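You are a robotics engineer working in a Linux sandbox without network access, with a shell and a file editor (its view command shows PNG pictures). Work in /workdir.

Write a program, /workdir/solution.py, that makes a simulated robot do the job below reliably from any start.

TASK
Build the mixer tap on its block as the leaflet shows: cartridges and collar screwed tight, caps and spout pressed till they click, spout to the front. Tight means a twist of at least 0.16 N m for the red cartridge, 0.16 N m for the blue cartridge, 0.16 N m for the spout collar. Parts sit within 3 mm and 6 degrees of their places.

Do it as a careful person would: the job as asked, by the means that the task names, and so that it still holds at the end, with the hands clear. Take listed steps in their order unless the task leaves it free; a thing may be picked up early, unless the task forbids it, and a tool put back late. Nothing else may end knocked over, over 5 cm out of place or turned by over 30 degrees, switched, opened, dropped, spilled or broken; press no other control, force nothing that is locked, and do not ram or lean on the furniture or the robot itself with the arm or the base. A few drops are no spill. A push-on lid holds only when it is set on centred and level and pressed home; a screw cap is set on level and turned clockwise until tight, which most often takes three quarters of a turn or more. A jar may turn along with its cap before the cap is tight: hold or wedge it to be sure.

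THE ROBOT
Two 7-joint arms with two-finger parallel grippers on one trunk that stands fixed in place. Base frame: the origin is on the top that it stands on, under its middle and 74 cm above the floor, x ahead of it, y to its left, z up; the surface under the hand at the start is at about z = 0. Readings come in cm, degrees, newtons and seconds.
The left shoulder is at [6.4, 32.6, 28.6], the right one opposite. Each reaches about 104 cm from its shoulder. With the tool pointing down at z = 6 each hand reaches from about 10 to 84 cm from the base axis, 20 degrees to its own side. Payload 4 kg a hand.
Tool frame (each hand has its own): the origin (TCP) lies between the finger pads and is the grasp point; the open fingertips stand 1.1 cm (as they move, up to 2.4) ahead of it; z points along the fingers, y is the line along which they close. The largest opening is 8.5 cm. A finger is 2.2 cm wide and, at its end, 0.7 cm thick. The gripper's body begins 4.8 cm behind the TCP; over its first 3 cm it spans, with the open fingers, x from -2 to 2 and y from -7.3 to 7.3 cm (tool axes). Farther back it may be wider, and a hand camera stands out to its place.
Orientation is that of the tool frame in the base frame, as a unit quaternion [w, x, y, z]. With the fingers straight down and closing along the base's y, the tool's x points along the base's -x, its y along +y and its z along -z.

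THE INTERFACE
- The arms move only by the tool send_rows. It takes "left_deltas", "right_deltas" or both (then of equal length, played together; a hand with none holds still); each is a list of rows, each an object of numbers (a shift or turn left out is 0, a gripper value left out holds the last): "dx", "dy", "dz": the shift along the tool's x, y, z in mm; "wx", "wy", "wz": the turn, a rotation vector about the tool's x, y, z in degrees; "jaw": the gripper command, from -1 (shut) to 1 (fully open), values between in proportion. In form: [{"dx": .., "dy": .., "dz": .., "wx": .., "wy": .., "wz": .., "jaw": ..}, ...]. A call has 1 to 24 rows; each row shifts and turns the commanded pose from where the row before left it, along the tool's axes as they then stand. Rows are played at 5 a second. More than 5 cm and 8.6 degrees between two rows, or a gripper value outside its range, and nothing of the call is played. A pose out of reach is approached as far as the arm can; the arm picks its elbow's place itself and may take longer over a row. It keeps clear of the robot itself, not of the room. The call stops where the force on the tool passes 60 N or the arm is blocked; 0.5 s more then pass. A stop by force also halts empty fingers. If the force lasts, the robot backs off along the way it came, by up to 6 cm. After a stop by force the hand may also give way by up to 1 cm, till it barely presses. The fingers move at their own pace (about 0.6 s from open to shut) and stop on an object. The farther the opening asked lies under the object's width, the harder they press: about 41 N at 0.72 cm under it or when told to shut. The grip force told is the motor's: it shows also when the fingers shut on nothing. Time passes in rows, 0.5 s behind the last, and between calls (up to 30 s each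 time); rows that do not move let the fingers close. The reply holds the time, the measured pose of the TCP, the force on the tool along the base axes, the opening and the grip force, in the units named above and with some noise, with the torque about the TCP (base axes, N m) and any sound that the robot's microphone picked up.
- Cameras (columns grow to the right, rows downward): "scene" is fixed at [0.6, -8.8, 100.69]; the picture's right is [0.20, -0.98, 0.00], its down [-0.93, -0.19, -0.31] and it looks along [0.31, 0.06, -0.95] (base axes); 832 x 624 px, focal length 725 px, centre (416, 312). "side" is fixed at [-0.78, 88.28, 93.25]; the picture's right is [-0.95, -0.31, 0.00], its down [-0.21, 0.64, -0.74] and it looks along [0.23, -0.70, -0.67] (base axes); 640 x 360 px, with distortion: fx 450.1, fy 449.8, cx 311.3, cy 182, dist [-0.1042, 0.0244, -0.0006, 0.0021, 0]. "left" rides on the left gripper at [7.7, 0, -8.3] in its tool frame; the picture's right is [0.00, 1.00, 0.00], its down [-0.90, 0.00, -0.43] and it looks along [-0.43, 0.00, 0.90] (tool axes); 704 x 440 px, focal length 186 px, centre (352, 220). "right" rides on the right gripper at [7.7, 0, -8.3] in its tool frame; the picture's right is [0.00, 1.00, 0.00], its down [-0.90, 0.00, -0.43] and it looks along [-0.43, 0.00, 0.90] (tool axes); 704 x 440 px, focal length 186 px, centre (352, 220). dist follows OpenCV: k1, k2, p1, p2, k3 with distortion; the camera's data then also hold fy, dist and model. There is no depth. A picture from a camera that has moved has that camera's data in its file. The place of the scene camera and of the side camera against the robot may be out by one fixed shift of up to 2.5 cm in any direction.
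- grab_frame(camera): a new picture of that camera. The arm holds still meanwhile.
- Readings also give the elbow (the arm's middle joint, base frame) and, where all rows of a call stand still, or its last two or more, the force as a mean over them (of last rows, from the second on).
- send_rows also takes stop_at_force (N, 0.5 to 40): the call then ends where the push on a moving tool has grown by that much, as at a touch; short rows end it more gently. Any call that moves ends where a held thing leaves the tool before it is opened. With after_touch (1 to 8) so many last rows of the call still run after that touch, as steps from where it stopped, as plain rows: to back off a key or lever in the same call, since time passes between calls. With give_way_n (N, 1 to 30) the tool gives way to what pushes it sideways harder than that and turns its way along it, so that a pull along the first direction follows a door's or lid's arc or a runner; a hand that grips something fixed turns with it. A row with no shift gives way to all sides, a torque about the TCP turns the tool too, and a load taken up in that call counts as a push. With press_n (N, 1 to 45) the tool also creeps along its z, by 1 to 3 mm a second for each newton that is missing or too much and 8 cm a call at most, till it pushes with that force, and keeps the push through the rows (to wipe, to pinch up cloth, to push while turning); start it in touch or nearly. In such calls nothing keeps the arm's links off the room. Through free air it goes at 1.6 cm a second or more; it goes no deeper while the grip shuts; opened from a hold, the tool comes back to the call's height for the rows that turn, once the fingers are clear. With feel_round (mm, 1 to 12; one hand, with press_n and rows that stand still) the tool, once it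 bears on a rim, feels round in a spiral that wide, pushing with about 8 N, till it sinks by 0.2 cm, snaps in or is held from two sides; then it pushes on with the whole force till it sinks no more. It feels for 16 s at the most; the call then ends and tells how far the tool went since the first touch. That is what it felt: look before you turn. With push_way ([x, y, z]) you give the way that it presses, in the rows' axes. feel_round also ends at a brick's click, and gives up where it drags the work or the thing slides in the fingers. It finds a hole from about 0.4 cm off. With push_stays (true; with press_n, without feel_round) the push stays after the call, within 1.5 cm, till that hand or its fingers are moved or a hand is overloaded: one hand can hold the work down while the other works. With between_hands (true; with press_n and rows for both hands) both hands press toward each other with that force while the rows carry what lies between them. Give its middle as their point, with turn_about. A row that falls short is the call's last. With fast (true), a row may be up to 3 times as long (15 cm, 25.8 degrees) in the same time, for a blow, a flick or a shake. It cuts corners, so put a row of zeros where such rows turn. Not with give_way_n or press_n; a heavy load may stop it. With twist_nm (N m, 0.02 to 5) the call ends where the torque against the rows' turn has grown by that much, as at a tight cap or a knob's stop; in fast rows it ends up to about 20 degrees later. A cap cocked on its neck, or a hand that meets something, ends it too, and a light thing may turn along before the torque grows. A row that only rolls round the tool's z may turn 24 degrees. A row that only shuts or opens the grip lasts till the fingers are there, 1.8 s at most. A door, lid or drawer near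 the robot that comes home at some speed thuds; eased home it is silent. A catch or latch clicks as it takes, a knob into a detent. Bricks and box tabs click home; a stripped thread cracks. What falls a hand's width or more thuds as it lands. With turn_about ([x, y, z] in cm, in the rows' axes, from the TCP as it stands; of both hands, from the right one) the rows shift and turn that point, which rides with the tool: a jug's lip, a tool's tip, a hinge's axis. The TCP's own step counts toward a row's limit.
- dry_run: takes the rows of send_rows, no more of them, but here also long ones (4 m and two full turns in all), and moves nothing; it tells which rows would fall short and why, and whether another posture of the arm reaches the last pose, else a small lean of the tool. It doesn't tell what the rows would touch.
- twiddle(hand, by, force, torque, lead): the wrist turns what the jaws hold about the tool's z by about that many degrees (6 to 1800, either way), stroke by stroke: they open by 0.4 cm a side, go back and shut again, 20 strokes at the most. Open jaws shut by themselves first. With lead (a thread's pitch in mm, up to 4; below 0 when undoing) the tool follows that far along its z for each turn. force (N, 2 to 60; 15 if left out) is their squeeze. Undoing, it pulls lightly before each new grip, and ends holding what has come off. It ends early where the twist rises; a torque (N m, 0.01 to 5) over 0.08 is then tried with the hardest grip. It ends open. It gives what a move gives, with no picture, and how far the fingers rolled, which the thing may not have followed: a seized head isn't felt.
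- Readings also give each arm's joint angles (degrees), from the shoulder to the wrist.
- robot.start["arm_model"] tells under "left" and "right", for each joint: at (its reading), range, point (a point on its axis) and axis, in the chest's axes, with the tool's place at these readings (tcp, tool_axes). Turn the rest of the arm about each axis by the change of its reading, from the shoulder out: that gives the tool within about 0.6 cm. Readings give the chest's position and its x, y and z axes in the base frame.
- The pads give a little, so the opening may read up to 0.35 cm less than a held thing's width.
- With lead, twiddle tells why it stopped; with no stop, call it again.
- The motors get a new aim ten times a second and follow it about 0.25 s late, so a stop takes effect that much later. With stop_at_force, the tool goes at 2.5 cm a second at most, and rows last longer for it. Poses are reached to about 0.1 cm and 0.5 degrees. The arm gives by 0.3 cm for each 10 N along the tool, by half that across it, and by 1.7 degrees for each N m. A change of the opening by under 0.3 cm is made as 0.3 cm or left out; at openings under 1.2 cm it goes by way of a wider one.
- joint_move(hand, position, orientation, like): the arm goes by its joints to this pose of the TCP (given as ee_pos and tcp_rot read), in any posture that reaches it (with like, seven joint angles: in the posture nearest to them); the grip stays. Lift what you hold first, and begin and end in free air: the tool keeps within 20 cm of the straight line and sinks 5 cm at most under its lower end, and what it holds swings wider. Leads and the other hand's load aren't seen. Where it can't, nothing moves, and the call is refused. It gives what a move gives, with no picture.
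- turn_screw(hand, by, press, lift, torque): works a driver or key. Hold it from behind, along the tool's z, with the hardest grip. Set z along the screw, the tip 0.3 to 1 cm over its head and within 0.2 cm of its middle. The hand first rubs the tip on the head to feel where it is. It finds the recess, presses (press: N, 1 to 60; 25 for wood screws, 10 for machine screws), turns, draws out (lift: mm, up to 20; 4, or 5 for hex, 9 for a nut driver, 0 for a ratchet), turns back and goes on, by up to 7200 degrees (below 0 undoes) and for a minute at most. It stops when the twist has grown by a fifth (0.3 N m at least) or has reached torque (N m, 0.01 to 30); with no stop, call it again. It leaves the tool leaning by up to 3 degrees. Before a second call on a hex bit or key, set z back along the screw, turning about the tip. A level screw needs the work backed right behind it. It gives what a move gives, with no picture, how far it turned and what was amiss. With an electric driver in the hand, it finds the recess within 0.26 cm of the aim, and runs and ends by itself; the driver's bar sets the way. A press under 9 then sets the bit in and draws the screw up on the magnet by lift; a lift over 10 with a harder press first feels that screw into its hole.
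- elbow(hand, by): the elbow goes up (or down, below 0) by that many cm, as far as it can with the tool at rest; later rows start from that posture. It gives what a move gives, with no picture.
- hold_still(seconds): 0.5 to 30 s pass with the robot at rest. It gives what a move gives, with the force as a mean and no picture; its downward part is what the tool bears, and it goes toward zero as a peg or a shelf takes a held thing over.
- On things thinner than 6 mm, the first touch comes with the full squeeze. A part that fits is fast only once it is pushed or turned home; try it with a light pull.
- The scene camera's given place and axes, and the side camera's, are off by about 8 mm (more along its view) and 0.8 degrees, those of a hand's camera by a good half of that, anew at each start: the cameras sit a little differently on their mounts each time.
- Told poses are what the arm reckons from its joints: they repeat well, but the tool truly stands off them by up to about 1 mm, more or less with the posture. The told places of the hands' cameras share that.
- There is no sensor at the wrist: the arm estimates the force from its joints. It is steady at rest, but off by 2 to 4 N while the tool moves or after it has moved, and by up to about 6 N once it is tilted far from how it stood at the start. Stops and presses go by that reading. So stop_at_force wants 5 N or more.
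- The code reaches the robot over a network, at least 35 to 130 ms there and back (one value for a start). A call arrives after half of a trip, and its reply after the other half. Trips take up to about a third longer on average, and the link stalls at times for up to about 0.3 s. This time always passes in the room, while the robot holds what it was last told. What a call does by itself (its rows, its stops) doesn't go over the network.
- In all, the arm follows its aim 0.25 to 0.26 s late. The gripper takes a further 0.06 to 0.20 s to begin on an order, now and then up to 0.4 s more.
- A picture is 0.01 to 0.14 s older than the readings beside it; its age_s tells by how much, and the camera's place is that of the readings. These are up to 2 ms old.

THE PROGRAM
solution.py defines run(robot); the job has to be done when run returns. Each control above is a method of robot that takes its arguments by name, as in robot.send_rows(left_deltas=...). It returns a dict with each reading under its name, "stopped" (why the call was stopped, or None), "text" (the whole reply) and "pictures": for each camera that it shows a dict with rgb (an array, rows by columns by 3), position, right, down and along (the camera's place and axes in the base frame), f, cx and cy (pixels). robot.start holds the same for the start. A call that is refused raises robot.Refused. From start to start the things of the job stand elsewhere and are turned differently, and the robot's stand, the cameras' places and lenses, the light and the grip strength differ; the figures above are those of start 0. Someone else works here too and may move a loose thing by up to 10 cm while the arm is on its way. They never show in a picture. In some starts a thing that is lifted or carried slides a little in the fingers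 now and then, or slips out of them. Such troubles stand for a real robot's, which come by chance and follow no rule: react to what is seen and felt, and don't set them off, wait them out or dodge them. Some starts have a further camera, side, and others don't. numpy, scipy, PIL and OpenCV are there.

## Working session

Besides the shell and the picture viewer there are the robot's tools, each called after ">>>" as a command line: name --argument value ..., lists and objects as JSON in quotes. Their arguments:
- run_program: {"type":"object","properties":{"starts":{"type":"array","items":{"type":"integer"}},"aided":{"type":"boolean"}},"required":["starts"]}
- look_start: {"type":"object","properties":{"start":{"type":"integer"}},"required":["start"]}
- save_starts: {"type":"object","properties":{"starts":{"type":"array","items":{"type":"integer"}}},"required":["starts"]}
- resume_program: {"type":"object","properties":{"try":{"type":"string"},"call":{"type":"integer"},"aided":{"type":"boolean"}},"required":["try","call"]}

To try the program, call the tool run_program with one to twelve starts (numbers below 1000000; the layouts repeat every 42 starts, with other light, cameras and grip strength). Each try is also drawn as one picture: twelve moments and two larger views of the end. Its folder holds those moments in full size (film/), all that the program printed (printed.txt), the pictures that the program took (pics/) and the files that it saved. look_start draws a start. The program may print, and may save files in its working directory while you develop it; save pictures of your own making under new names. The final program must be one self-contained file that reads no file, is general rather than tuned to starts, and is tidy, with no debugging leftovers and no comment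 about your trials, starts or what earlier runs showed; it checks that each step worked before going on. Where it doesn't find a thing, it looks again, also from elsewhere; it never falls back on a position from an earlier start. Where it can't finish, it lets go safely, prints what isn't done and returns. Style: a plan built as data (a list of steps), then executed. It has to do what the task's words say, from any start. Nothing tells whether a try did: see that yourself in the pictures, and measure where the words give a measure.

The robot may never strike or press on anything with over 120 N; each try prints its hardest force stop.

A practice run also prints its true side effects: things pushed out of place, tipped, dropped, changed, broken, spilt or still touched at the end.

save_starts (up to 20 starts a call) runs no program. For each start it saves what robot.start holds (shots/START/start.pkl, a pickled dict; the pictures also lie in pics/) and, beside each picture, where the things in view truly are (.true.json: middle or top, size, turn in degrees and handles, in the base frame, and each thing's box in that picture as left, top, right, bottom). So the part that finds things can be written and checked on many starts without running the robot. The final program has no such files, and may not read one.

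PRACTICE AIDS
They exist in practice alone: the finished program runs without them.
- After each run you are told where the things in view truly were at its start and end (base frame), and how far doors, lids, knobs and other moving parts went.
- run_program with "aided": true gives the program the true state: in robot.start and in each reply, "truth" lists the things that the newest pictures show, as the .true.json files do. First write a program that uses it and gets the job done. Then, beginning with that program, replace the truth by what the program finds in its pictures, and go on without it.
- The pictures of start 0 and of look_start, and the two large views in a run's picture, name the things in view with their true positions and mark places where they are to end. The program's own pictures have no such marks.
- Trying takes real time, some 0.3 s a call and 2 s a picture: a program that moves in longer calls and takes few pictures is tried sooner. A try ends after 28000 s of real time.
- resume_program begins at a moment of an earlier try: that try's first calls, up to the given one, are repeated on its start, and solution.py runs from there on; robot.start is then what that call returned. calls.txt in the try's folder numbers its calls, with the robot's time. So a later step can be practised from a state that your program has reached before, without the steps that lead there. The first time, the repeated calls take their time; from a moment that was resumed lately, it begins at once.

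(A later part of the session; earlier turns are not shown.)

View /workdir/dev/out/a.png

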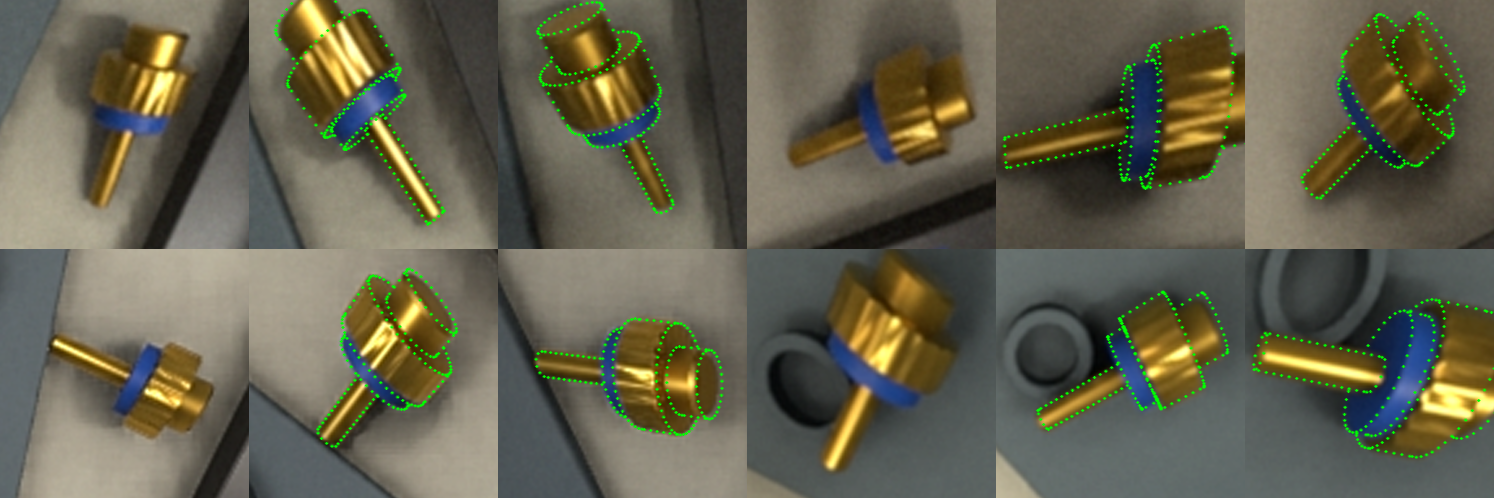

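```bash
cd /workdir && wc -l src/*.py && ls dev data | head -120
```

```text
   107 src/a_geom.py
   338 src/b_vision.py
   159 src/c_station.py
   103 src/d_parts.py
   190 src/d_search.py
   192 src/e_arm.py
   115 src/f_room.py
   199 src/g_bench.py
   224 src/g_stock.py
   107 src/h_grip.py
   187 src/i_handle.py
   218 src/j_fit.py
    90 src/k_plan.py
  2229 total
data:
023_start14
023_start28
023_start6
025_start1
025_start35
025_start45
025_start6
025_start7
025_start9
034_start1
034_start15
034_start45
034_start6
034_start7
034_start9
035_start16
035_start22
035_start23
035_start37
035_start41
035_start47
035_start56
035_start70
037_start10
037_start12
037_start17
037_start18
037_start20
037_start21
037_start4
037_start70
038_start11
038_start8
038_start84
038_start86

dev:
aid.py
arm0.py
base.py
c.py
d.sh
e1.py
e10.py
e11.py
e12.py
e13.py
e14.py
e15.py
e16.py
e17.py
e18.py
e19.py
e2.py
e20.py
e21.py
e22.py
e23.py
e24.py
e25.py
e26.py
e27.py
e28.py
e3.py
e4.py
e5.py
e6.py
e7.py
e8.py
e9.py
ev.py
exp.py
exp2.py
f.sh
f1.py
fake.py
g1.py
g2.py
g3.py
geo.py
k0.py
k1.py
keep.sh
lf.py
lg.sh
lib0.py
lm.sh
logger.py
mats.pkl
mk.sh
mounts.pkl
mounts2.pkl
n.sh
off.sh
offline.py
oracle.py
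ortho.py
out
p1.py
par.sh
s.sh
s1.py
sheet.py
spy.py
st.py
state.py
stations.pkl
stress.py
sub.py
t1.py
t10.py
t11.py
t12.py
t2.py
t3.py
t4.py
t5.py
t6.py
t7.py
```

```bash
cd /workdir && cat src/d_parts.py
```

```text
# ----------------------------------------------------------------------------------------------
# The parts. Each shape stands on the origin of its frame.
# ----------------------------------------------------------------------------------------------

ANY = tuple(range(0, 360, 10))
STEM, BEND = 11.0, 5.17     # the length of the spout's stem and the radius of its arch


@dataclass(eq=False)
class Kind:
    name: str
    count: int
    pieces: list
    paint: str            # the colour of its first piece
    height: float
    width: float          # the opening with which the fingers hold it
    band: tuple           # the heights between which they hold it
    reversible: bool = False
    spins: tuple = ANY
    contrast: float = 1.0

    @property
    def round(self):
        return len(self.spins) > 4

    @property
    def squeeze(self):
        """By how much the opening asked lies under its width."""
        return 0.22 * self.width if "seal" in self.name else 0.8

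    @property
    def headroom(self):
        """How far the fingers rise from their hold to be clear of it."""
        return max(3.5, self.height - self.band[0] + 1.8)

    @property
    def lean(self):
        """From how far off upright it falls back onto its foot."""
        return 0 if self.height > 2 else 30 if self.reversible and self.round else 10

    @property
    def radius(self):
        return max(norm(piece.frame(piece.high * UP)[:2]) + piece.radius * abs(piece.frame.axis[2]) for piece in self.pieces)


def spout_pieces(radius=0.92):
    arch = [[BEND - BEND * np.cos(a), 0, STEM + BEND * np.sin(a)] for a in np.linspace(0, np.pi, 11)]
    return [Tube(radius, 3.0, STEM, 0, ""), Tube(radius, 0, 3.0, 0, ""), *(rod(a, b, radius) for a, b in zip(arch, arch[1:])),
            Tube(radius, 9.55, STEM, 0, "", offset(2 * BEND)), Tube(1.08, 8.0, 9.55, 0, "low high", offset(2 * BEND))]


def handle_pieces():
    ways = [heading(a) for a in range(0, 360, 90)]
    return [Tube(1.1, 0, 1.8, 0.4), *(rod(1.1 * way + 0.9 * UP, 2.25 * way + 0.9 * UP, 0.32, "", 0.6) for way in ways),
            *(rod(2.25 * way + 0.9 * UP, 2.72 * way + 0.9 * UP, 0.49, "low high", 0.4) for way in ways)]


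FILTER = [Tube(0.94, 0.89, 1.18), Tube(0.94, 0.02, 0.31), Tube(0.85, 0.31, 0.89, 0, "")]
CARTRIDGE = [Tube(1.23, 2.33, 2.86), Tube(0.93, 0, 0.95), Tube(1.51, 0.95, 2.33), Tube(0.36, 2.86, 5.87)]
SHROUD = [Tube(1.8, 5.15, 5.42, 0, "high"), Tube(0.46, 5.58, 5.6, 0, "high"), Tube(2.03, 0.3, 5.15, 0, "", shows=0.45),
          Tube(2.2, 0, 0.3, 1.8, "low", shows=0.55)]
CAP = [Tube(1.025, 0, 1.02), Tube(0.43, 0, 0.01, 0, "low")]
COLLAR = [Tube(2.1, 1.4, 1.9, 1.0, "high"), Tube(2.1, 0, 1.4, 1.65, "low", shows=0.5)]
KINDS = {kind.name: kind for kind in (
    Kind("inlet filter", 2, FILTER, "light", 1.2, 1.9, (0.5, 1.2), True, contrast=0.88),
    Kind("valve seal", 2, [Tube(0.94, 0, 0.99, 0.38)], "black", 1.0, 1.9, (0.39, 1.0), True),
    Kind("red cartridge", 1, CARTRIDGE, "red", 5.9, 3.05, (1.1, 2.3)),
    Kind("blue cartridge", 1, CARTRIDGE, "blue", 5.9, 3.05, (1.1, 2.3)),
    Kind("chrome shroud", 2, SHROUD, "grey", 5.6, 4.1, (2.6, 5.1), contrast=0.75),
    Kind("cross handle", 2, handle_pieces(), "grey", 1.8, 3.35, (0.25, 1.4), True, (45, 135, 225, 315), 0.72),
    Kind("red index cap", 1, CAP, "red", 1.3, 2.1, (0.3, 1.1)),
    Kind("blue index cap", 1, CAP, "blue", 1.3, 2.1, (0.3, 1.1)),
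    Kind("spout seal", 1, [Tube(1.2, 0, 0.99, 0.54)], "orange", 1.0, 2.4, (0.39, 1.0), True),
    Kind("spout bush", 1, [Tube(1.21, 0, 1.59, 0.9)], "light", 1.6, 2.4, (0.7, 1.6), True),
    Kind("spout collar", 1, COLLAR, "grey", 1.9, 4.1, (0.8, 1.9)),
)}
SPOUT = KINDS["spout"] = Kind("spout", 1, spout_pieces(), "grey", 17.1, 1.85, (10.7, 13.0), False, (0, 180))
FALLEN_SPOUT = replace(SPOUT, band=(8.4, 10.2), spins=(90, 270))
HOLDER, HOLDER_PLACE = Tube(1.35, 0.0, 3.0, 0.95), (11.5, -6.0, MAT.high)
CUPS = [Tube(1.4, 0.0, 0.9, 1.02, frame=offset(-3.5, y, MAT.high)) for y in (-5.5, 5.5)]


@dataclass(eq=False)
class Part:
    kind: Kind
    pose: Pose
    merit: float = 0.0
    held: bool = False
    fitted: bool = False

    @property
    def pieces(self):
        return placed(self.kind.pieces, self.pose)

    @property
    def middle(self):
        return self.pose(self.kind.height / 2 * UP)

    @property
    def tilt(self):
        return angle_between(self.pose.axis, UP)
```

```bash
cd /workdir && cat src/d_search.py
```

```text
# ----------------------------------------------------------------------------------------------
# Finding the parts
# ----------------------------------------------------------------------------------------------

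HUES = {"red": 0.0, "orange": -42.0, "blue": 128.0}
FAIR, SURE = 0.7, 1.2       # merits of a match


def paint_match(view, points, paint):
    """From -1 to 1: how well the picture's colour at the points suits a paint."""
    r, g, b = np.moveaxis(np.log(view.colour(points) + 14), -1, 0)
    strength, light = np.hypot(r - g, b - g), (r + g + b) / 3 - view.brightness
    if paint in HUES:
        miss = np.abs(wrap(np.degrees(np.arctan2(b - g, r - g)) - HUES[paint]))
        return np.clip(np.minimum(strength / 0.15 - 2, (24 - miss) / 8), -1, 1)
    match = np.minimum((0.36 - strength) / 0.1, {"black": -(light + 0.75) / 0.2, "light": (light + 1.0) / 0.3, "grey": (light + 1.4) / 0.3}[paint])
    return np.clip(match, -1, 1)


def paint_score(kind, pose, views, screens=()):
    """How well the end of the part's first piece, and its body, show the kind's paint."""
    tube, matches = kind.pieces[0], []
    ring = (max(tube.bore, 0.45 * tube.radius) + tube.radius) / 2 * np.array([heading(a) for a in range(0, 360, 30)])
    for view in views:
        height = pose.inverse()(view.eye)[2]
        points = pose(ring + np.clip(height, tube.low + 0.12, tube.high - 0.12) * UP)
        seen = view.sees(points)
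        for piece in [*placed(kind.pieces[1:], pose), *screens]:
            seen &= ~piece.blocks(points, view.eye)
        matches += list(paint_match(view, points[seen], kind.paint))
    return (np.sum(matches) + (kind.paint == "grey")) / (len(matches) + 2)


def mesh_bonus(pose, views, shifts):
    """For each shift of a filter, a factor that rises above 1 where its mesh clearly shows darker than the rims beside it."""
    total, count = 0.0, 2.0
    for view in views:
        eye = unit(pose.inverse()(view.eye))
        ways = np.array([heading(bearing(eye) + a) for a in range(-60, 61, 15)])
        points = pose(0.93 * ways[:, None] + np.outer((0.16, 0.6, 1.04), UP))
        moves, weight = view.project(pose.p + shifts) - view.project(pose.p), ways @ eye * view.sees(points).all(1)
        low, mesh, high = np.log(sample(view.rgb, view.project(points) + moves[:, None, None])[..., 1] + 14.0).T
        total += weight @ np.clip((np.minimum(low, high) - mesh) / 0.15, -1, 1)
        count += weight.sum()
    return np.maximum(total / count + 0.6, 1)


def hole_bonus(pose, views):
    """A factor above 1 where the hole in a cap's underside shows dark, and below 1 where it should but does not."""
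    total, count = 0.0, 0.3
    for view in views:
        facing = max(-unit(pose.inverse()(view.eye))[2] - 0.15, 0) * view.sees(pose.p)
        hole, ring = (np.log(view.colour(pose([r * heading(a) for a in range(0, 360, 45)])) + 14).mean() for r in (0.2, 0.72))
        total, count = total + facing * np.clip((ring - hole) / 0.2 - 1, -1, 1), count + facing
    return 1 + 0.4 * total / count


def merit_of(kind, pose, views, screens=()):
    """How strongly the pictures speak for a part in this pose: by how much of its outline shows, and by its colour."""
    found = length = 0.0
    for view in views:
        _, uv, normals, weight = outline(kind.pieces, pose, view, 0.15, screens)
        found += 0.15 * weight @ (sample(view.edges, uv)[:, :2] * doubled(normals)).sum(-1)
        length += 0.15 * weight.sum()
    paint = np.clip(0.6 + 0.8 * paint_score(kind, pose, views, screens), 0, 1.3 if kind.paint in HUES else 1)
    if kind.pieces is FILTER:
        paint *= mesh_bonus(pose, views, grid(0, 1)).item()
    if kind.pieces is CAP:
        paint *= hole_bonus(pose, views)
    return paint / kind.contrast * found / (length + 4) ** 0.6 / (len(views) + 0.5) ** 0.4


def ways_to_rest(kind):
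    """Turns in which a part may stand, lean on an edge, lie, or stand on its head."""
    step = 15 if kind.pieces is FILTER else 30 if kind.height < 2 else 12 if kind.round else 45
    tilts = (14, 27) if not kind.round else (14, 90) if kind.height > 5 else (32, 48, 90)
    turns = [np.eye(3)] + [turn(heading(a), tilt) for tilt in tilts for a in range(0, 180 if tilt == 90 and kind.reversible else 360, step)]
    turns += [] if kind.reversible else [turn(X, 180)]
    return np.array([R @ turn(UP, spin) for R in turns for spin in ((0,) if kind.round else range(0, 90, 13))])


def underside(kind, R):
    """How far under its middle a part's lowest point lies, when it is turned so."""
    pieces = placed(kind.pieces, Pose(-R @ (kind.height / 2 * UP), R))
    return -min(piece.frame(z * UP)[2] - min(piece.radius, kind.width / 2) * norm(piece.frame.axis[:2])
                for piece in pieces for z in (piece.low, piece.high))


def near(solids, place, reach):
    return [solid for solid in solids if solid.distance(place) < reach]


def best_views(views, place, count=5):
    """The nearest views that show a place."""
    around = place + np.array([X, -X, Y, -Y, UP, -UP])
    return sorted((view for view in views if view.sees(around).all() and norm(view.eye - place) < 42), key=lambda view: norm(view.eye - place))[:count]


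def settle(kind, pose, views, screens, floors):
    """Refines a part's pose, and sets it square on one of the floors if it nearly stands or lies there."""
    centred = placed(kind.pieces, offset(0, 0, -kind.height / 2))
    pose = refine(centred, pose @ offset(0, 0, kind.height / 2), views, (0.5, 0.5, 0.3, 8, 8, 8), screens, (3, 2.2, 1.6, 1.2), 0.25)
    if kind.reversible and pose.axis[2] < 0:
        pose = Pose(pose.p, pose.R @ turn(X, 180))
    leans = pose.p[2] - underside(kind, pose.R) > floors[0] - 0.3 and angle_between(pose.axis, UP) > 9
    options = [(pose, 0.95 if len(floors) > 1 else 0.8)] if leans else []
    for axis in (UP, -UP, unit(at_height(pose.axis, 0))):
        if angle_between(pose.axis, axis) < 14:
            R = swing(pose.axis, axis) @ pose.R
            rest = Pose(at_height(pose.p, min(np.add(floors, underside(kind, R)), key=lambda z: abs(z - pose.p[2]))), R)
            options.append((refine(centred, rest, views, (0.5, 0.5, 0, 0, 0, 8), screens, (2, 1.4, 1), 0.2), 1.0))
    poses = [(pose @ offset(0, 0, -kind.height / 2), trust * (0.85 if pose.axis[2] < -0.5 else 1)) for pose, trust in options]
    return [Part(kind, pose, trust * merit_of(kind, pose, views, screens)) for pose, trust in poses]


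def match_kind(kind, middles, turns, reach, views, screens, floors):
    """The likeliest poses of this kind of part, near these places of its middle and turns."""
    def rated(places, turns, shifts):
        bonus = [mesh_bonus(Pose(p, R), views, shifts) ** 2 for p, R in zip(places, turns)] if kind.pieces is FILTER else 1
        return scan(kind.pieces, views, places, turns, shifts, screens, 0.25) * bonus

    places = np.array([at_height(middle, floors[0] + underside(kind, R)) - kind.height / 2 * R[:, 2] for middle, R in zip(middles, turns)])
    shifts, nudges = np.vstack([grid(reach, 0.15) + (z - floors[0]) * UP for z in {*floors, np.mean(floors)}]), grid(0.6, 0.1)
    scores, found = rated(places, turns, shifts), []
    for k in np.argsort(-scores.max(1))[:1 + len(turns) // 15]:
        if scores[k].max() > max(0.1, 0.7 * scores.max()):
            place = places[k] + shifts[scores[k].argmax()]
            place += nudges[rated(place[None], turns[k][None], nudges).argmax()]
            found += settle(kind, Pose(place, turns[k]), views, screens, floors)
    return found


def match_blot(kind, blot, upright, views, screens, floors):
    """The likeliest poses of this kind of part at a blot. A long part that lies makes its blots at its ends."""
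    if np.mean([(paint_match(view, blot + 1.7 * UP + grid(2.0, 0.3), kind.paint) > 0.3).sum() > 4 for view in views]) < 0.4:
        return []
    guesses = [(blot + along * R[:, 2], R) for R in ways_to_rest(kind) if R[2, 2] > 0.99 or not upright
               for along in ((-2.2, 2.2) if kind.height * norm(R[:2, 2]) > 5 else (0,))]
    return match_kind(kind, *map(np.array, zip(*guesses)), 0.8 + 0.8 * kind.radius, views, screens, floors)


def unexplained(views, known, region):
    """Places in the region at which all views show curved edges that belong to nothing known, the strongest first."""
    totals, counts = np.zeros((2, 2, *MAP.shape[:2]), np.float32)
    for view in views:
        free = view.free.copy()
        for piece in known:
            cv2.fillConvexPoly(free, view.hull(piece.corners()), 0)
        free = cv2.erode(free, np.ones((7, 7), np.uint8))
        power = norm(view.edges[..., 2:]) + 1e-9
        edges = view.edges[..., 2:] * (np.clip(np.sqrt(power) / 0.07 - 0.3, 0, 1) * free / power)[..., None]
        spread = 0.55 * view.focal[0] / view.eye[2]
        strength = np.maximum(cv2.GaussianBlur(norm(edges), (0, 0), spread) - norm(cv2.GaussianBlur(edges, (0, 0), spread)), 0)
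        for k, z in enumerate((1.6, 5.5)):
            uv = view.project(MAP + z * UP)
            weight = sample(free, uv) / norm(MAP + z * UP - view.eye) ** 3
            totals[k] += weight * np.log(cv2.GaussianBlur(sample(strength, uv), (0, 0), 0.6 / CELL) + 0.003)
            counts[k] += weight
    field = (np.exp(totals / (counts + 1e-12)) * (counts > 36.0 ** -3)).max(0) * region(MAP)
    cells = np.argwhere((field == cv2.dilate(field, np.ones((7, 7), np.uint8))) & (field > 0.06))
    blots = [MAP[tuple(cell)] for cell in sorted(cells, key=lambda cell: -field[tuple(cell)])]
    return [blot for blot in blots if not near(known, blot + 1.7 * UP, 0.5)]


def overlap(a, b):
    return any(gaps(load_balls(one.pieces) * [1, 1, 1, 0.4], other.pieces).min() < 0 for one, other in ((a, b), (b, a)))


def find_parts(views, wanted, missing, earlier, known, region, floors_at):
    """The wanted kinds of parts, as far as the views show them. Those that clearly stand upright are found first.
    A fair match is enough for the kinds that are not known to lie elsewhere. Earlier finds get the benefit of the doubt."""
    chosen, found, tried = [], [], []
    for upright, kinds, least in ((True, wanted, SURE), (False, missing, SURE), (False, missing, FAIR)):
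        def lacks(kind):
            return kinds.count(kind) > sum(part.kind is kind for part in chosen)

        solids = known + [piece for part in chosen for piece in part.pieces]
        sought = [kind for kind in dict.fromkeys(kinds) if lacks(kind)]
        for blot in unexplained(views, solids, region)[:6 + 3 * len(sought)] if sought else ():
            close = best_views(views, blot + 2 * UP)
            if close and not any(norm(blot - other) < 1 for other in tried):
                tried += [] if upright else [blot]
                for kind in sought:
                    found += match_blot(kind, blot, upright, close, near(solids, blot, 12), floors_at(blot))
        for part in sorted(found + earlier * (not upright), key=lambda part: -part.merit * (1.15 if part in earlier else 1)):
            if part.merit > least and lacks(part.kind) and not any(overlap(part, other) for other in chosen):
                chosen.append(part)
    return chosen
```

```bash
cd /workdir && cat src/g_stock.py
```

```text
# ----------------------------------------------------------------------------------------------
# Keeping track of the parts
# ----------------------------------------------------------------------------------------------

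def around(place, reach):
    return lambda points: norm((points - place)[..., :2]) < reach


def floors_about(bench, place):
    return sorted({bench.floor(place + 3.2 * heading(a)) for a in range(0, 360, 45)})


def backdrop(bench, but=None):
    """The known things that show in a picture or hide something in it."""
    corners = [rod(low, high, 0.3) for slab in bench.surfaces[:3] for low, high in slab.corners().reshape(4, 2, 3)]
    return [solid for solid in bench.solids(but=but) if isinstance(solid, Tube)] + placed([BODY[1], *LABELS], bench.block) + [bench.leaflet] + corners


def prepare(bench, views, hide_spout=True):
    """Keeps the spout and the edges of the mats and the block from being taken for parts."""
    for view in views:
        for slab in bench.surfaces[:3]:
            view.discount(slab)
        for piece in (piece for part in bench.parts if hide_spout and part.kind is SPOUT and not part.held for piece in part.pieces):
            view.hide(piece.corners(), 3)
    return views


def seen_again(bench, part, views):
    """The part as these views show it, at or right beside its last place."""
    views = best_views(views, part.middle)
    if not views:
        return replace(part, merit=0.0)
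    screens = near(backdrop(bench, but=part), part.middle, 12)
    shifts = grid(0.6, 0.1)
    scores = scan(part.kind.pieces, views, part.pose.p[None], part.pose.R[None], shifts, screens)[0]
    return max(settle(part.kind, part.pose.shifted(shifts[scores.argmax()]), views, screens, floors_about(bench, part.middle)),
               key=lambda found: found.merit, default=replace(part, merit=0.0))


def take_stock(bench, views, area, doubted=lambda points: False):
    """Brings the loose parts in an area of the station up to date. Those at a doubted place are identified afresh."""
    def region(points):
        return area(points) & (bench.top.distance(points) < 0)

    def lacking(parts):
        return [kind for kind in KINDS.values() if kind is not SPOUT for _ in range(kind.count - sum(part.kind is kind for part in parts))]

    views, earlier = prepare(bench, views), []
    for part in bench.loose:
        if part.kind is not SPOUT and region(part.middle) and best_views(views, part.middle):
            again = seen_again(bench, part, views)
            bench.parts.remove(part)
            (bench.parts if again.merit > SURE and not doubted(part.middle) else earlier).append(again)
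    for kind, cup in zip((KINDS["red cartridge"], KINDS["blue cartridge"]), bench.extras[1:]):
        if kind in lacking(bench.parts):
            bench.parts += [part for part in [seen_again(bench, Part(kind, cup.frame), views)] if part.merit > SURE]
    wanted = lacking([part for part in bench.parts if part.fitted or part.held or region(part.middle)])
    missing = lacking([part for part in bench.parts if part.fitted or part.held or part.merit > SURE])
    found = find_parts(views, wanted, missing, earlier, backdrop(bench), region, lambda place: floors_about(bench, place))
    bench.parts = [part for part in bench.parts if part not in bench.loose or part.kind is SPOUT or not any(overlap(part, new) for new in found)] + found
    bench.blots = unexplained(views, backdrop(bench), region) + [place for place in bench.blots if not region(place)]


def find_spout(mat, views):
    """The spout, which stands in a holder near a corner of its mat."""
    pieces, foot, shifts = SPOUT.pieces + [HOLDER], mat(HOLDER_PLACE), grid(0.3, 0.1)
    turns = np.array([mat.R @ turn(UP, spin) for spin in range(0, 360, 4)])
    scores = scan(pieces, views, np.tile(foot, (len(turns), 1)), turns, shifts, spacing=0.3)
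    k, cell = np.unravel_index(scores.argmax(), scores.shape)
    poses = [refine(pieces, Pose(start, turns[k]), views, (0.05, 0.05, 0, 0, 0, 3), reaches=(reach, 0.7 * reach, 2, 1.5, 1.2), spacing=0.25)
             for start, reach in itertools.product((foot, foot + shifts[cell]), (2.5, 5))]
    return max((Part(SPOUT, pose, 5 * agreement(SPOUT.pieces, pose, views)) for pose in poses), key=lambda part: part.merit)


def find_fallen_spout(places, views):
    """The spout where it lies: first the middle of its arch, near one of these places, and then the way in which its stem points.
    Thinner copies of it stand for the streaks of light along it."""
    def likeliest(shapes, middle, reach, step, sides):
        turns = np.array([turn(UP, yaw) @ turn(X, side) for yaw in range(0, 360, step) for side in sides])
        shifts = np.vstack([grid(reach, 0.12) + z * UP for z in (0.92, 1.42, 1.92)]) - middle[2] * UP
        scores = sum(scan(pieces, views, np.tile(middle, (len(turns), 1)), turns, shifts, spacing=0.3) for pieces in shapes)
        k, cell = np.unravel_index(scores.argmax(), scores.shape)
        return scores.max(), Pose(middle + shifts[cell], turns[k])

    whole, *thinner = (placed(spout_pieces(radius), offset(-BEND, 0, -STEM)) for radius in (0.92, 0.45, 0.15))
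    arches = sorted((likeliest([whole[2:]], at_height(place, 1.4), 4, 30, (90,)) for place in places), key=lambda arch: -arch[0])
    _, pose = max((likeliest([whole, *thinner], arch.p, 1.5, 3, (90, -90)) for _, arch in arches[:2]), key=lambda found: found[0])
    pose = refine(whole, pose, views, (0.1, 0.1, 0.1, 2, 2, 2), reaches=(3, 2, 2, 1.5, 1))
    return Part(SPOUT, pose @ whole[0].frame, 3 * agreement(whole, pose, views))


def view_mats(bench, wider):
    spread, height = 1 + 0.45 * wider, (22, 19, 24)[wider]
    return [[view for x, y in ((-11, -7), (0, -7), (11, -7), (11, 7), (0, 7), (-11, 7))
             for view in bench.look_from(bench.by_distance(mat.p), mat([spread * x, spread * y, height]))] for mat in bench.mats]


def by_the_mats(bench, reach):
    return lambda points: np.min([slab.distance(points) for slab in bench.surfaces[:2]], axis=0) < reach


def seek_mat(near, views):
    """The mat's exact pose near a guess."""
    yaws = bearing(near.R[:, 0]) + np.arange(-24, 25, 2)
    scores = rectangle_scores(brightening(views, MAT.high, 0.7), MAT.half, yaws) * around(near.p, 12)(MAP)
    k, *cell = np.unravel_index(scores.argmax(), scores.shape)
    return refine([MAT], level(MAP[tuple(cell)], yaws[k]), views, (1, 1, 0, 0, 0, 2), reaches=(8, 5, 3, 2, 1.5), spacing=0.3)


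def survey(bench):
    """Finds the mats exactly, then the spout, and then the other parts."""
    left, right = view_mats(bench, 0)
    if min(len(left), len(right)) < 2:
        raise NoWay("the mats can't be viewed")
    bench.mats = [seek_mat(mat, views) for mat, views in zip(bench.mats, (left, right))]
    bench.leaflet = leaflet(find_leaflet(left + right, middle_of(bench.mats)), 21.6)
    bench.extras = [replace(HOLDER, frame=bench.mats[1] @ offset(*HOLDER_PLACE)), *(placed([cup], mat)[0] for cup, mat in zip(CUPS, bench.mats))]
    bench.parts = [find_spout(bench.mats[1], right)] + [part for part in bench.parts if part.kind is not SPOUT]
    take_stock(bench, left + right, by_the_mats(bench, 9))


def ring_of_views(bench, place, radius, height, bearings):
    """Views of a place from these sides of it, or from beside them where the spout is in the way."""
    tall = [piece for part in bench.parts if part.kind is SPOUT and norm((part.pose.p - place)[:2]) > 1 for piece in part.pieces]
    patch, views = place + grid(2.5, 1.25), []
    for side in bearings:
        eyes = [at_height(place + radius * heading(side + aside), height) for aside in (0, 25, -25, 50, -50)]
        eye = min(eyes, key=lambda eye: sum(piece.blocks(patch, eye + rise * UP).any() for piece in tall for rise in (0, 7)))
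        views += bench.look_from(bench.by_distance(place), eye, place)
    return views


def near_sides(bench, place):
    """Three bearings from which the nearer arm views a place with ease."""
    return bearing(place - bench.by_distance(place)[0].shoulder) + np.array([-100, 0, 100])


def inspect(bench, place):
    """Looks closely at what lies at a place and round it."""
    views = ring_of_views(bench, at_height(place, 2), 6.5, 16.5, near_sides(bench, place))
    take_stock(bench, views, around(place, 9), around(place, 2.5))
    return views


def pin_down(bench, part, views):
    """Tries every way in which the part may rest. One that does not stand is also viewed from both of its ends."""
    def likeliest(views):
        turns, screens = ways_to_rest(part.kind), near(backdrop(bench, but=part), part.middle, 12)
        found = match_kind(part.kind, [part.middle] * len(turns), turns, 1.0, best_views(views, part.middle), screens, floors_about(bench, part.middle))
        return max(found + [seen_again(bench, part, views)], key=lambda each: each.merit).pose

    part.pose = likeliest(views)
    if part.tilt > 3:
        ends = ring_of_views(bench, part.middle, 5 + part.kind.height, 15, bearing(part.pose.axis) + np.array([0, 180]))
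        part.pose = likeliest(views + prepare(bench, ends))
    return part


def look_around(bench, place):
    views = [view for a in (45, 135, 225, 315) for view in bench.look_from(bench.by_distance(place), at_height(place + 10 * heading(a), 22))]
    take_stock(bench, views, around(place, 16))


def turns_up(bench, kind, place, merit=FAIR):
    """Whether a look round a place finds one more loose part of this kind than was known."""
    def count(merit):
        return sum(part.kind is kind and part.merit > merit for part in bench.loose)

    known = count(0)
    look_around(bench, place)
    return count(merit) > known


def leads(bench, kind):
    """Places at which a part of this kind may lie. When they run out it looks again, from elsewhere and more widely."""
    for wider in range(3):
        if wider:
            take_stock(bench, sum(view_mats(bench, wider), []), by_the_mats(bench, 9 + 9 * wider))
        visited = []
        while len(visited) < 8:
            likely = sorted((part for part in bench.loose if part.kind is kind or part.merit < SURE and part.kind is not SPOUT), key=lambda part: -part.merit)
            places = [part.middle for part in likely if part.kind is kind] + bench.blots[:4] + [part.middle for part in likely[::-1]] + bench.blots
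            places = [place for place in places if not any(around(place, 2)(other) for other in visited)]
            if not places:
                break
            visited.append(places[0])
            yield places[0]


def locate_spout(bench):
    """The spout in its holder, or else where it has fallen on its way to the block."""
    holder = bench.mats[1](HOLDER_PLACE)
    for radius, aside, share in ((9, 0, 0.4), (14, 45, 0.9), (14, -45, -0.1)):
        spout = find_spout(bench.mats[1], ring_of_views(bench, holder + 9 * UP, radius, 26, near_sides(bench, holder) + aside))
        if spout.merit < FAIR:
            place = holder + share * (bench.block.p - holder)
            views = ring_of_views(bench, place, 7, 28, near_sides(bench, place))
            arch = find_fallen_spout(place + grid(16.5, 5.5), prepare(bench, views, False)).pose([BEND, 0, STEM])
            spout = find_fallen_spout([arch], prepare(bench, ring_of_views(bench, arch, 9, 22, near_sides(bench, arch)), False))
        if spout.merit > FAIR:
            bench.parts = [spout] + [part for part in bench.parts if part.kind is not SPOUT]
            return spout
    raise Lost("the spout is not to be seen")


def locate(bench, kind):
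    """A loose part of this kind, seen closely just now."""
    if kind is SPOUT:
        return locate_spout(bench)
    for place in leads(bench, kind):
        def lying_there():
            return [part for part in bench.loose if part.kind is kind and around(place, 4)(part.middle)]

        expected = lying_there()
        views = inspect(bench, place)
        found = [part for part in lying_there() if part not in expected]
        if found:
            return pin_down(bench, max(found, key=lambda part: part.merit), views)
        if expected:
            look_around(bench, place)
    raise Lost(f"no {kind.name} is to be seen")
```

```bash
cd /workdir && cat src/h_grip.py src/i_handle.py
```

```text
# ----------------------------------------------------------------------------------------------
# Choosing a grip
# ----------------------------------------------------------------------------------------------

@dataclass
class Grip:
    arm: Arm
    tool: Pose            # where the tool stands when the fingers shut
    hold: Pose            # the part's pose in the tool's frame
    opening: float        # with which they come
    way: np.ndarray       # from there to where the hand waits above the part
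    cost: float


def ways_to_hold(kind, pitches, for_fitting):
    """Poses of the tool in a part's own frame, each with a cost. For fitting, the fingers leave the part's foot free."""
    low, high = kind.band
    tip = tip_reach(kind.width)
    line = np.linspace(low, high, 21)[:, None] * UP
    asides = (0, -0.35, 0.35, -0.65, 0.65) if kind.round else (0,)
    for pitch, aside, deeper in itertools.product(pitches, asides, (0, -0.2, 0.15, 0.35, 0.7, -0.45, -1.1)):
        axes = tool_axes(0, pitch)
        depth = (high - low) / 2 * abs(np.cos(np.radians(pitch))) + deeper
        tool = Pose((low + high) / 2 * UP - axes @ [aside, 0, tip - depth], axes)
        x, _, z = tool.inverse()(line).T
        touched = np.mean((np.abs(x) < 1.0) & (z < tip)) * (high - low)
        too_low = low - tool([[-1.1, 0, tip], [1.1, 0, tip]])[:, 2].min()
        if touched > 0.36 and not (for_fitting and too_low > 0.12):
            yield 2 * (1 - touched / (high - low)) + abs(aside) + abs(pitch) / 30 + 0.3 * abs(deeper), tool


def is_ground(solid):
    return isinstance(solid, Slab) and solid.high <= MAT.high and solid.frame.axis[2] > 0.99


def hand_gaps(tools, balls, solids, shift=(0, 0, 0)):
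    """The least gap between the hand and the solids, for each pose of the tool."""
    points = balls[:, :3] @ np.array([tool.R.T for tool in tools]) + (np.array([tool.p for tool in tools]) + shift)[:, None]
    return np.min([(solid.distance(points) - balls[:, 3]).min(-1) for solid in solids], axis=0)


def alike(a, b, within):
    return norm((a.p - b.p)[:2]) < within and np.trace(a.R.T @ b.R) > 2.6


def can_leave(bench, arm, tool, solids):
    """Whether the arm has room there, and can rise high enough to carry a part off."""
    for z in np.arange(tool.p[2], max(21, tool.p[2] + 1), 2):
        angles, needed = arm.posture(Pose(at_height(tool.p, z), tool.R)), min(0.3 + 0.1 * (z - tool.p[2]), 0.9)
        if angles is None or z <= max(15, tool.p[2]) and gaps(arm_balls(arm, angles, WRIST), solids).min() < needed:
            return False
    return not any(alike(tool, goal, 5) for goal in bench.dead_ends)


def grip_options(part, pitches, for_fitting):
    """Poses of the tool on a part, the cheapest first. Those that hold it alike share a number."""
    kind, axis, frames = part.kind, part.pose.axis, [part.pose]
    if kind is SPOUT and not for_fitting:
        kind = FALLEN_SPOUT
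    if kind.round and part.tilt > 3:
        frames = [Pose(part.pose.p, turn(UP, bearing(axis)) @ turn(Y, part.tilt))]
    if kind.reversible and part.tilt > 60:
        frames.append(frames[0] @ Pose(kind.height * UP, turn(X, 180)))
    options = []
    for number, (cost, tool) in enumerate(ways_to_hold(kind, pitches, for_fitting)):
        for frame, spin in itertools.product(frames, kind.spins):
            hold = (level((0, 0), spin) @ tool).inverse()
            pose = frame @ hold.inverse()
            if abs(pose.R[2, 1]) < 0.55 and pose.axis[2] < -0.25:
                blind = kind is SPOUT and spin != 0
                options.append((cost + blind + 1 + pose.axis[2] + 3 * abs(pose.R[2, 1]), pose, hold, (number, 0 if kind.round else spin)))
    return sorted(options, key=lambda option: option[0])


def choose_grip(bench, arm, part, pitches, for_fitting, suits):
    """The best grip that is clear of everything else and gives a hold that suits, or None."""
    kind, options, verdicts = part.kind, grip_options(part, pitches, for_fitting), {}
    solids = bench.solids(arm, but=part)
    ground = [replace(solid, half=np.add(solid.half, 0.08)) for solid in solids if is_ground(solid)]
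    others = near([solid for solid in solids if not is_ground(solid)], part.middle, 30)
    best = (np.inf, None)
    for start in range(0, len(options), 360):
        costs, tools, holds, numbers = zip(*options[start:start + 360])
        if costs[0] > best[0]:
            break
        postures = [arm.posture(tool) if verdicts.get(number, True) else None for tool, number in zip(tools, numbers)]
        able = np.array([angles is not None for angles in postures]) & (hand_gaps(tools, hand_balls(kind.width), ground) > 0.12)
        for margin, slanted in itertools.product((1.3, 0.7), (False, True)):
            ways = kind.headroom * np.array([-tool.axis if slanted else UP for tool in tools])
            balls = hand_balls(kind.width + margin)
            keep, room = np.flatnonzero(able & (hand_gaps(tools, balls, ground) > 0.12)), np.full(len(tools), np.inf)
            for shifts in (0 * ways, 0.3 * ways, 0.6 * ways, ways, ways + 4 * UP, ways + 9 * UP):
                if len(keep):
                    room[keep] = np.minimum(room[keep], hand_gaps([tools[k] for k in keep], balls, others, shifts[keep]))
                    keep = keep[room[keep] > 0.15]
            for k in keep:
                roll = postures[k][6]
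                cost = costs[k] + 1.3 - margin + 0.05 * slanted + 1.5 * max(0, 1 - room[k]) + abs(roll) / 400 + abs(roll - arm.angles[6]) / 1000
                cost += 0.6 * sum(alike(tool, tools[k], 2) for tool in bench.grips_tried)
                if cost < best[0] and numbers[k] not in verdicts:
                    verdicts[numbers[k]] = bool(suits(holds[k]))
                if (cost < best[0] and verdicts[numbers[k]] and gaps(arm_balls(arm, postures[k], WRIST), solids).min() > 0.3
                        and can_leave(bench, arm, tools[k].shifted(ways[k]), solids)):
                    best = cost, Grip(arm, tools[k], holds[k], kind.width + margin, ways[k], cost)
    return best[1]


# ----------------------------------------------------------------------------------------------
# Taking parts up and setting them down
# ----------------------------------------------------------------------------------------------

def take(bench, part, grip):
    arm, kind = grip.arm, part.kind
    bench.grips_tried.append(grip.tool)
    bench.go(arm, grip.tool.shifted(grip.way))
    arm.jaws(grip.opening)
    shift, clear = sighted(kind, part.pose, arm.look(), near(backdrop(bench, but=part), part.middle, 12))
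    shift = shift * (kind is not SPOUT)
    if clear < 0.12 or norm(shift) > 0.4:
        raise Trouble(f"the {kind.name} is not where it was seen")
    grip.tool, part.pose = grip.tool.shifted(0.5 * shift), part.pose.shifted(0.5 * shift)
    if arm.feel(grip.tool, 0.35) and norm(arm.pose.p - grip.tool.p) > 0.15:
        raise Trouble(f"the fingers met something beside the {kind.name}")
    arm.shut_on(kind)
    if not arm.gripping or abs(arm.opening - kind.width) > 0.4:
        arm.jaws(grip.opening)
        raise Trouble(f"the fingers did not shut on the {kind.name}")
    arm.load, part.held = part, True
    arm.hold = grip.hold.shifted(arm.pose.inverse()(grip.tool.p) * [1, 0, 1])
    unhindered(arm.nudge(max(kind.headroom, 4.5) * unit(grip.way), 1.0))
    if not arm.gripping:
        raise Trouble(f"the {kind.name} has slipped")


def sighted(kind, pose, view, screens):
    """By how much a view shows a part shifted on the level, and how clearly it shows it there."""
    shifts = grid(0.9, 0.07)
    scores = scan(kind.pieces, [view], pose.p[None], pose.R[None], shifts, screens, 0.15)[0]
    shift = shifts[(scores * np.where(norm(shifts) < 0.25, 1.4, 1)).argmax()]
    found = refine(kind.pieces, pose.shifted(shift), [view], (0.2, 0.2, 0, 0, 0, 0), screens, (1.5, 1, 1))
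    return found.p - pose.p, agreement(kind.pieces, found, [view], screens)


def foot(arm):
    return (arm.pose @ arm.hold).p[2]


def lower_to(arm, z, slack):
    """Lowers the part till its foot is within the slack of this height; feels for the way where it is held up."""
    arm.feel_down(foot(arm) - z, 0.25)
    for width in (3, 6):
        if foot(arm) > z + slack:
            arm.press(8, 2, feel_round=width)
            arm.feel_down(foot(arm) - z)
    if foot(arm) > z + slack:
        raise Trouble(f"the {arm.load.kind.name} does not go into its place")


def stem_in(arm, z):
    """Lowers the spout's foot to this height in the mouth under it. The spout swings easily between the fingers,
    so the mouth is sought by light touches along that line."""
    over, across = arm.aim, arm.aim.R[:, 1]
    for y, x in itertools.product((0, 0.25, -0.25), (0, 0.3, -0.3, 0.6, -0.6, 0.9, -0.9, 1.2, -1.2)):
        swung = x * np.cross(across, UP)
        unhindered(arm.home_in(over.shifted(swung + y * across)))
        arm.feel_down(foot(arm) - z + 0.15)
        if foot(arm) < z:
            return arm.nudge(-swung, 0.1, stop_at_force=10)
        arm.rise(over.p[2] - arm.pose.p[2])
    raise Trouble("the spout's stem does not find its way in")


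def let_go(arm, pose, fitted=False):
    """Opens the fingers a little and draws them up and off the part, which ends in this pose."""
    part = arm.load
    arm.jaws(max(part.kind.width + 0.8, arm.opening))
    arm.load, part.held, part.pose, part.fitted = None, False, pose, fitted
    if part.kind is SPOUT and arm.aim.axis[2] > -0.9:
        unhindered(arm.nudge(-5 * arm.aim.axis, 1.5))
    arm.rise(part.kind.headroom + 0.3)
    arm.jaws(NARROW)


def spare_places(bench, part, takers):
    """Free places, other than the part's own, from which one of these arms can take it straight from above; the best first."""
    station = middle_of(bench.mats)
    half = norm(bench.mats[0].p - station.p) + MAT.half[1]
    places = station([[x, y, 0] for x in np.arange(-24, 14, 2.0) for y in np.arange(-half, half, 2.0)])
    solids = [solid for solid in bench.solids(but=part) if not is_ground(solid)]
    room = np.min([solid.distance(places + 1.5 * UP) for solid in solids] + [norm(places - blot) - 2 for blot in bench.blots]
                  + [norm(places - part.middle)], axis=0)
    leeway = np.min([solid.distance(places + 14 * UP) for solid in solids if solid.corners()[:, 2].max() > 13], axis=0)
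    edge = np.min([np.abs(replace(slab, low=-50, high=50).distance(places)) for slab in bench.surfaces[:2]], axis=0)
    reach = np.min([np.abs(norm((places - arm.shoulder)[:, :2]) - 45) for arm in takers], axis=0)
    order = np.argsort(reach / 8 - np.minimum(room, 8) - np.minimum(leeway, 16) / 2)
    return [at_height(places[k], bench.floor(places[k])) for k in order if room[k] > 5 and edge[k] > 3.2 and reach[k] < 19]


def landing(bench, arm, part, hold, places, standing):
    """The pose of the tool in which a part so held is set down to stand or to lie at one of the places, or None.
    The spout goes back into its holder."""
    kind, solids = part.kind, bench.solids(arm, but=part)
    if kind is SPOUT:
        tools = [bench.mats[1] @ offset(*HOLDER_PLACE) @ level((0, 0), 180 + spin) @ hold.inverse() for spin in sorted(range(-160, 181, 20), key=abs)]
        return next((tool for tool in tools if all(can_leave(bench, arm, tool.shifted(-back * tool.axis), solids) for back in (0, 5))), None)
    upright = np.degrees(np.arctan2(hold.axis[0], -hold.axis[2]))
    balls = hand_balls(kind.width + 0.8)
    for lean in range(0, kind.lean + 1, 10) if standing else (90,):
        pitch = upright - (np.clip(upright, -lean, lean) if standing else np.copysign(lean, upright))
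        turns = [tool_axes(yaw, pitch) for yaw in range(0, 360, 20)]
        rise = underside(kind, turns[0] @ hold.R) + 0.05
        tools = [Pose(rise * UP - R @ hold(kind.height / 2 * UP), R) for R in turns]
        if (carried(balls, tools[0]) @ [0, 0, 1, -1]).min() < 0.1 or abs(pitch) > 72:
            continue
        for place in places[:60:3]:
            room = np.min([hand_gaps(tools, balls, [solid for solid in near(solids, place, 40) if not is_ground(solid)], place + z * UP) for z in (0, 4, 9)], axis=0)
            for k in np.argsort(-np.minimum(room, 4), kind="stable"):
                tool = tools[k].shifted(place)
                if room[k] > 1.5 and can_leave(bench, arm, tool, solids) and hand_gaps([tool], balls, solids)[0] > 0.05:
                    return tool


def set_down(bench, arm, takers):
    """Stands the part in the hand on a spare place, or else lays it there."""
    part, places = arm.load, spare_places(bench, arm.load, takers)
    tool = landing(bench, arm, part, arm.hold, places, True) or landing(bench, arm, part, arm.hold, places, False)
    if tool is None:
        raise NoWay(f"there is no place for the {part.kind.name}")
    pose = tool @ arm.hold
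    if part.kind is SPOUT:
        bench.go(arm, tool.shifted((HOLDER.high + 2) * UP))
        stem_in(arm, MAT.high + 1.5)
        arm.feel_down(foot(arm) - MAT.high)
        return let_go(arm, pose)
    bench.go(arm, tool.shifted((part.kind.headroom - 1) * UP))
    arm.feel(tool.shifted(-0.05 * UP), 0.3)
    middle = pose(part.kind.height / 2 * UP)
    part.merit = max(part.merit, 2 * SURE)
    let_go(arm, Pose(at_height(middle, bench.floor(middle)), swing(pose.axis, UP) @ pose.R) if pose.axis[2] > 0.5 else pose)


def best_grip(bench, part, pitches, for_fitting, suits):
    """A grip by the nearest arm that has a good one."""
    grips = []
    for arm in bench.by_distance(part.middle):
        grips += filter(None, [choose_grip(bench, arm, part, pitches, for_fitting, lambda hold: suits(arm, hold))])
        if grips and grips[-1].cost < 1.8:
            break
    return min(grips, key=lambda grip: grip.cost, default=None)


def rearrange(bench, part, takers):
    """Moves a part that lies or stands badly to a spare place, upright if it can; else moves a neighbour away."""
    places = spare_places(bench, part, takers)
    for each in sorted(bench.loose, key=lambda other: norm(other.middle - part.middle))[:4]:
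        pitches = [pitch for pitch in range(-170, 181, 10) if abs(abs(pitch) - each.tilt) < 46]
        for standing in (True, False)[:(each.kind is not SPOUT) + int(each.tilt > 60)]:
            grip = best_grip(bench, each, pitches, False, lambda arm, hold: landing(bench, arm, each, hold, places, standing))
            if grip:
                take(bench, each, grip)
                return set_down(bench, grip.arm, takers)
    raise Trouble(f"there is no way to take the {part.kind.name}")


def straight_hold(kind):
    _, tool = min(ways_to_hold(kind, (0,), True), key=lambda way: way[0])
    return (level((0, 0), kind.spins[0]) @ tool).inverse()


def fetch(bench, step):
    """Returns the arm that has taken the step's part so that it can fit it."""
    takers = [arm for arm in bench.working if seats(bench, arm, step, straight_hold(step.kind))] or bench.working
    for _ in range(6):
        part = locate(bench, step.kind)
        grip = part.tilt < 3 and best_grip(bench, part, step.pitches, True, lambda arm, hold: seats(bench, arm, step, hold))
        if grip:
            take(bench, part, grip)
            return grip.arm
        rearrange(bench, part, takers)
    raise Trouble(f"the {step.part} can't be taken as it has to be")


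def retake(bench, arm, step, z):
    """Takes a part up again that has fallen onto its socket."""
    hold = straight_hold(step.kind)
    for spin in seats(bench, arm, step, hold)[:1]:
        part = Part(step.kind, step.place(arm, spin, z))
        try:
            take(bench, part, Grip(arm, part.pose @ hold.inverse(), hold, step.kind.width + 1.3, step.kind.headroom * UP, 0))
        finally:
            bench.parts += [part] if part.held else []
    return arm.load is not None
```

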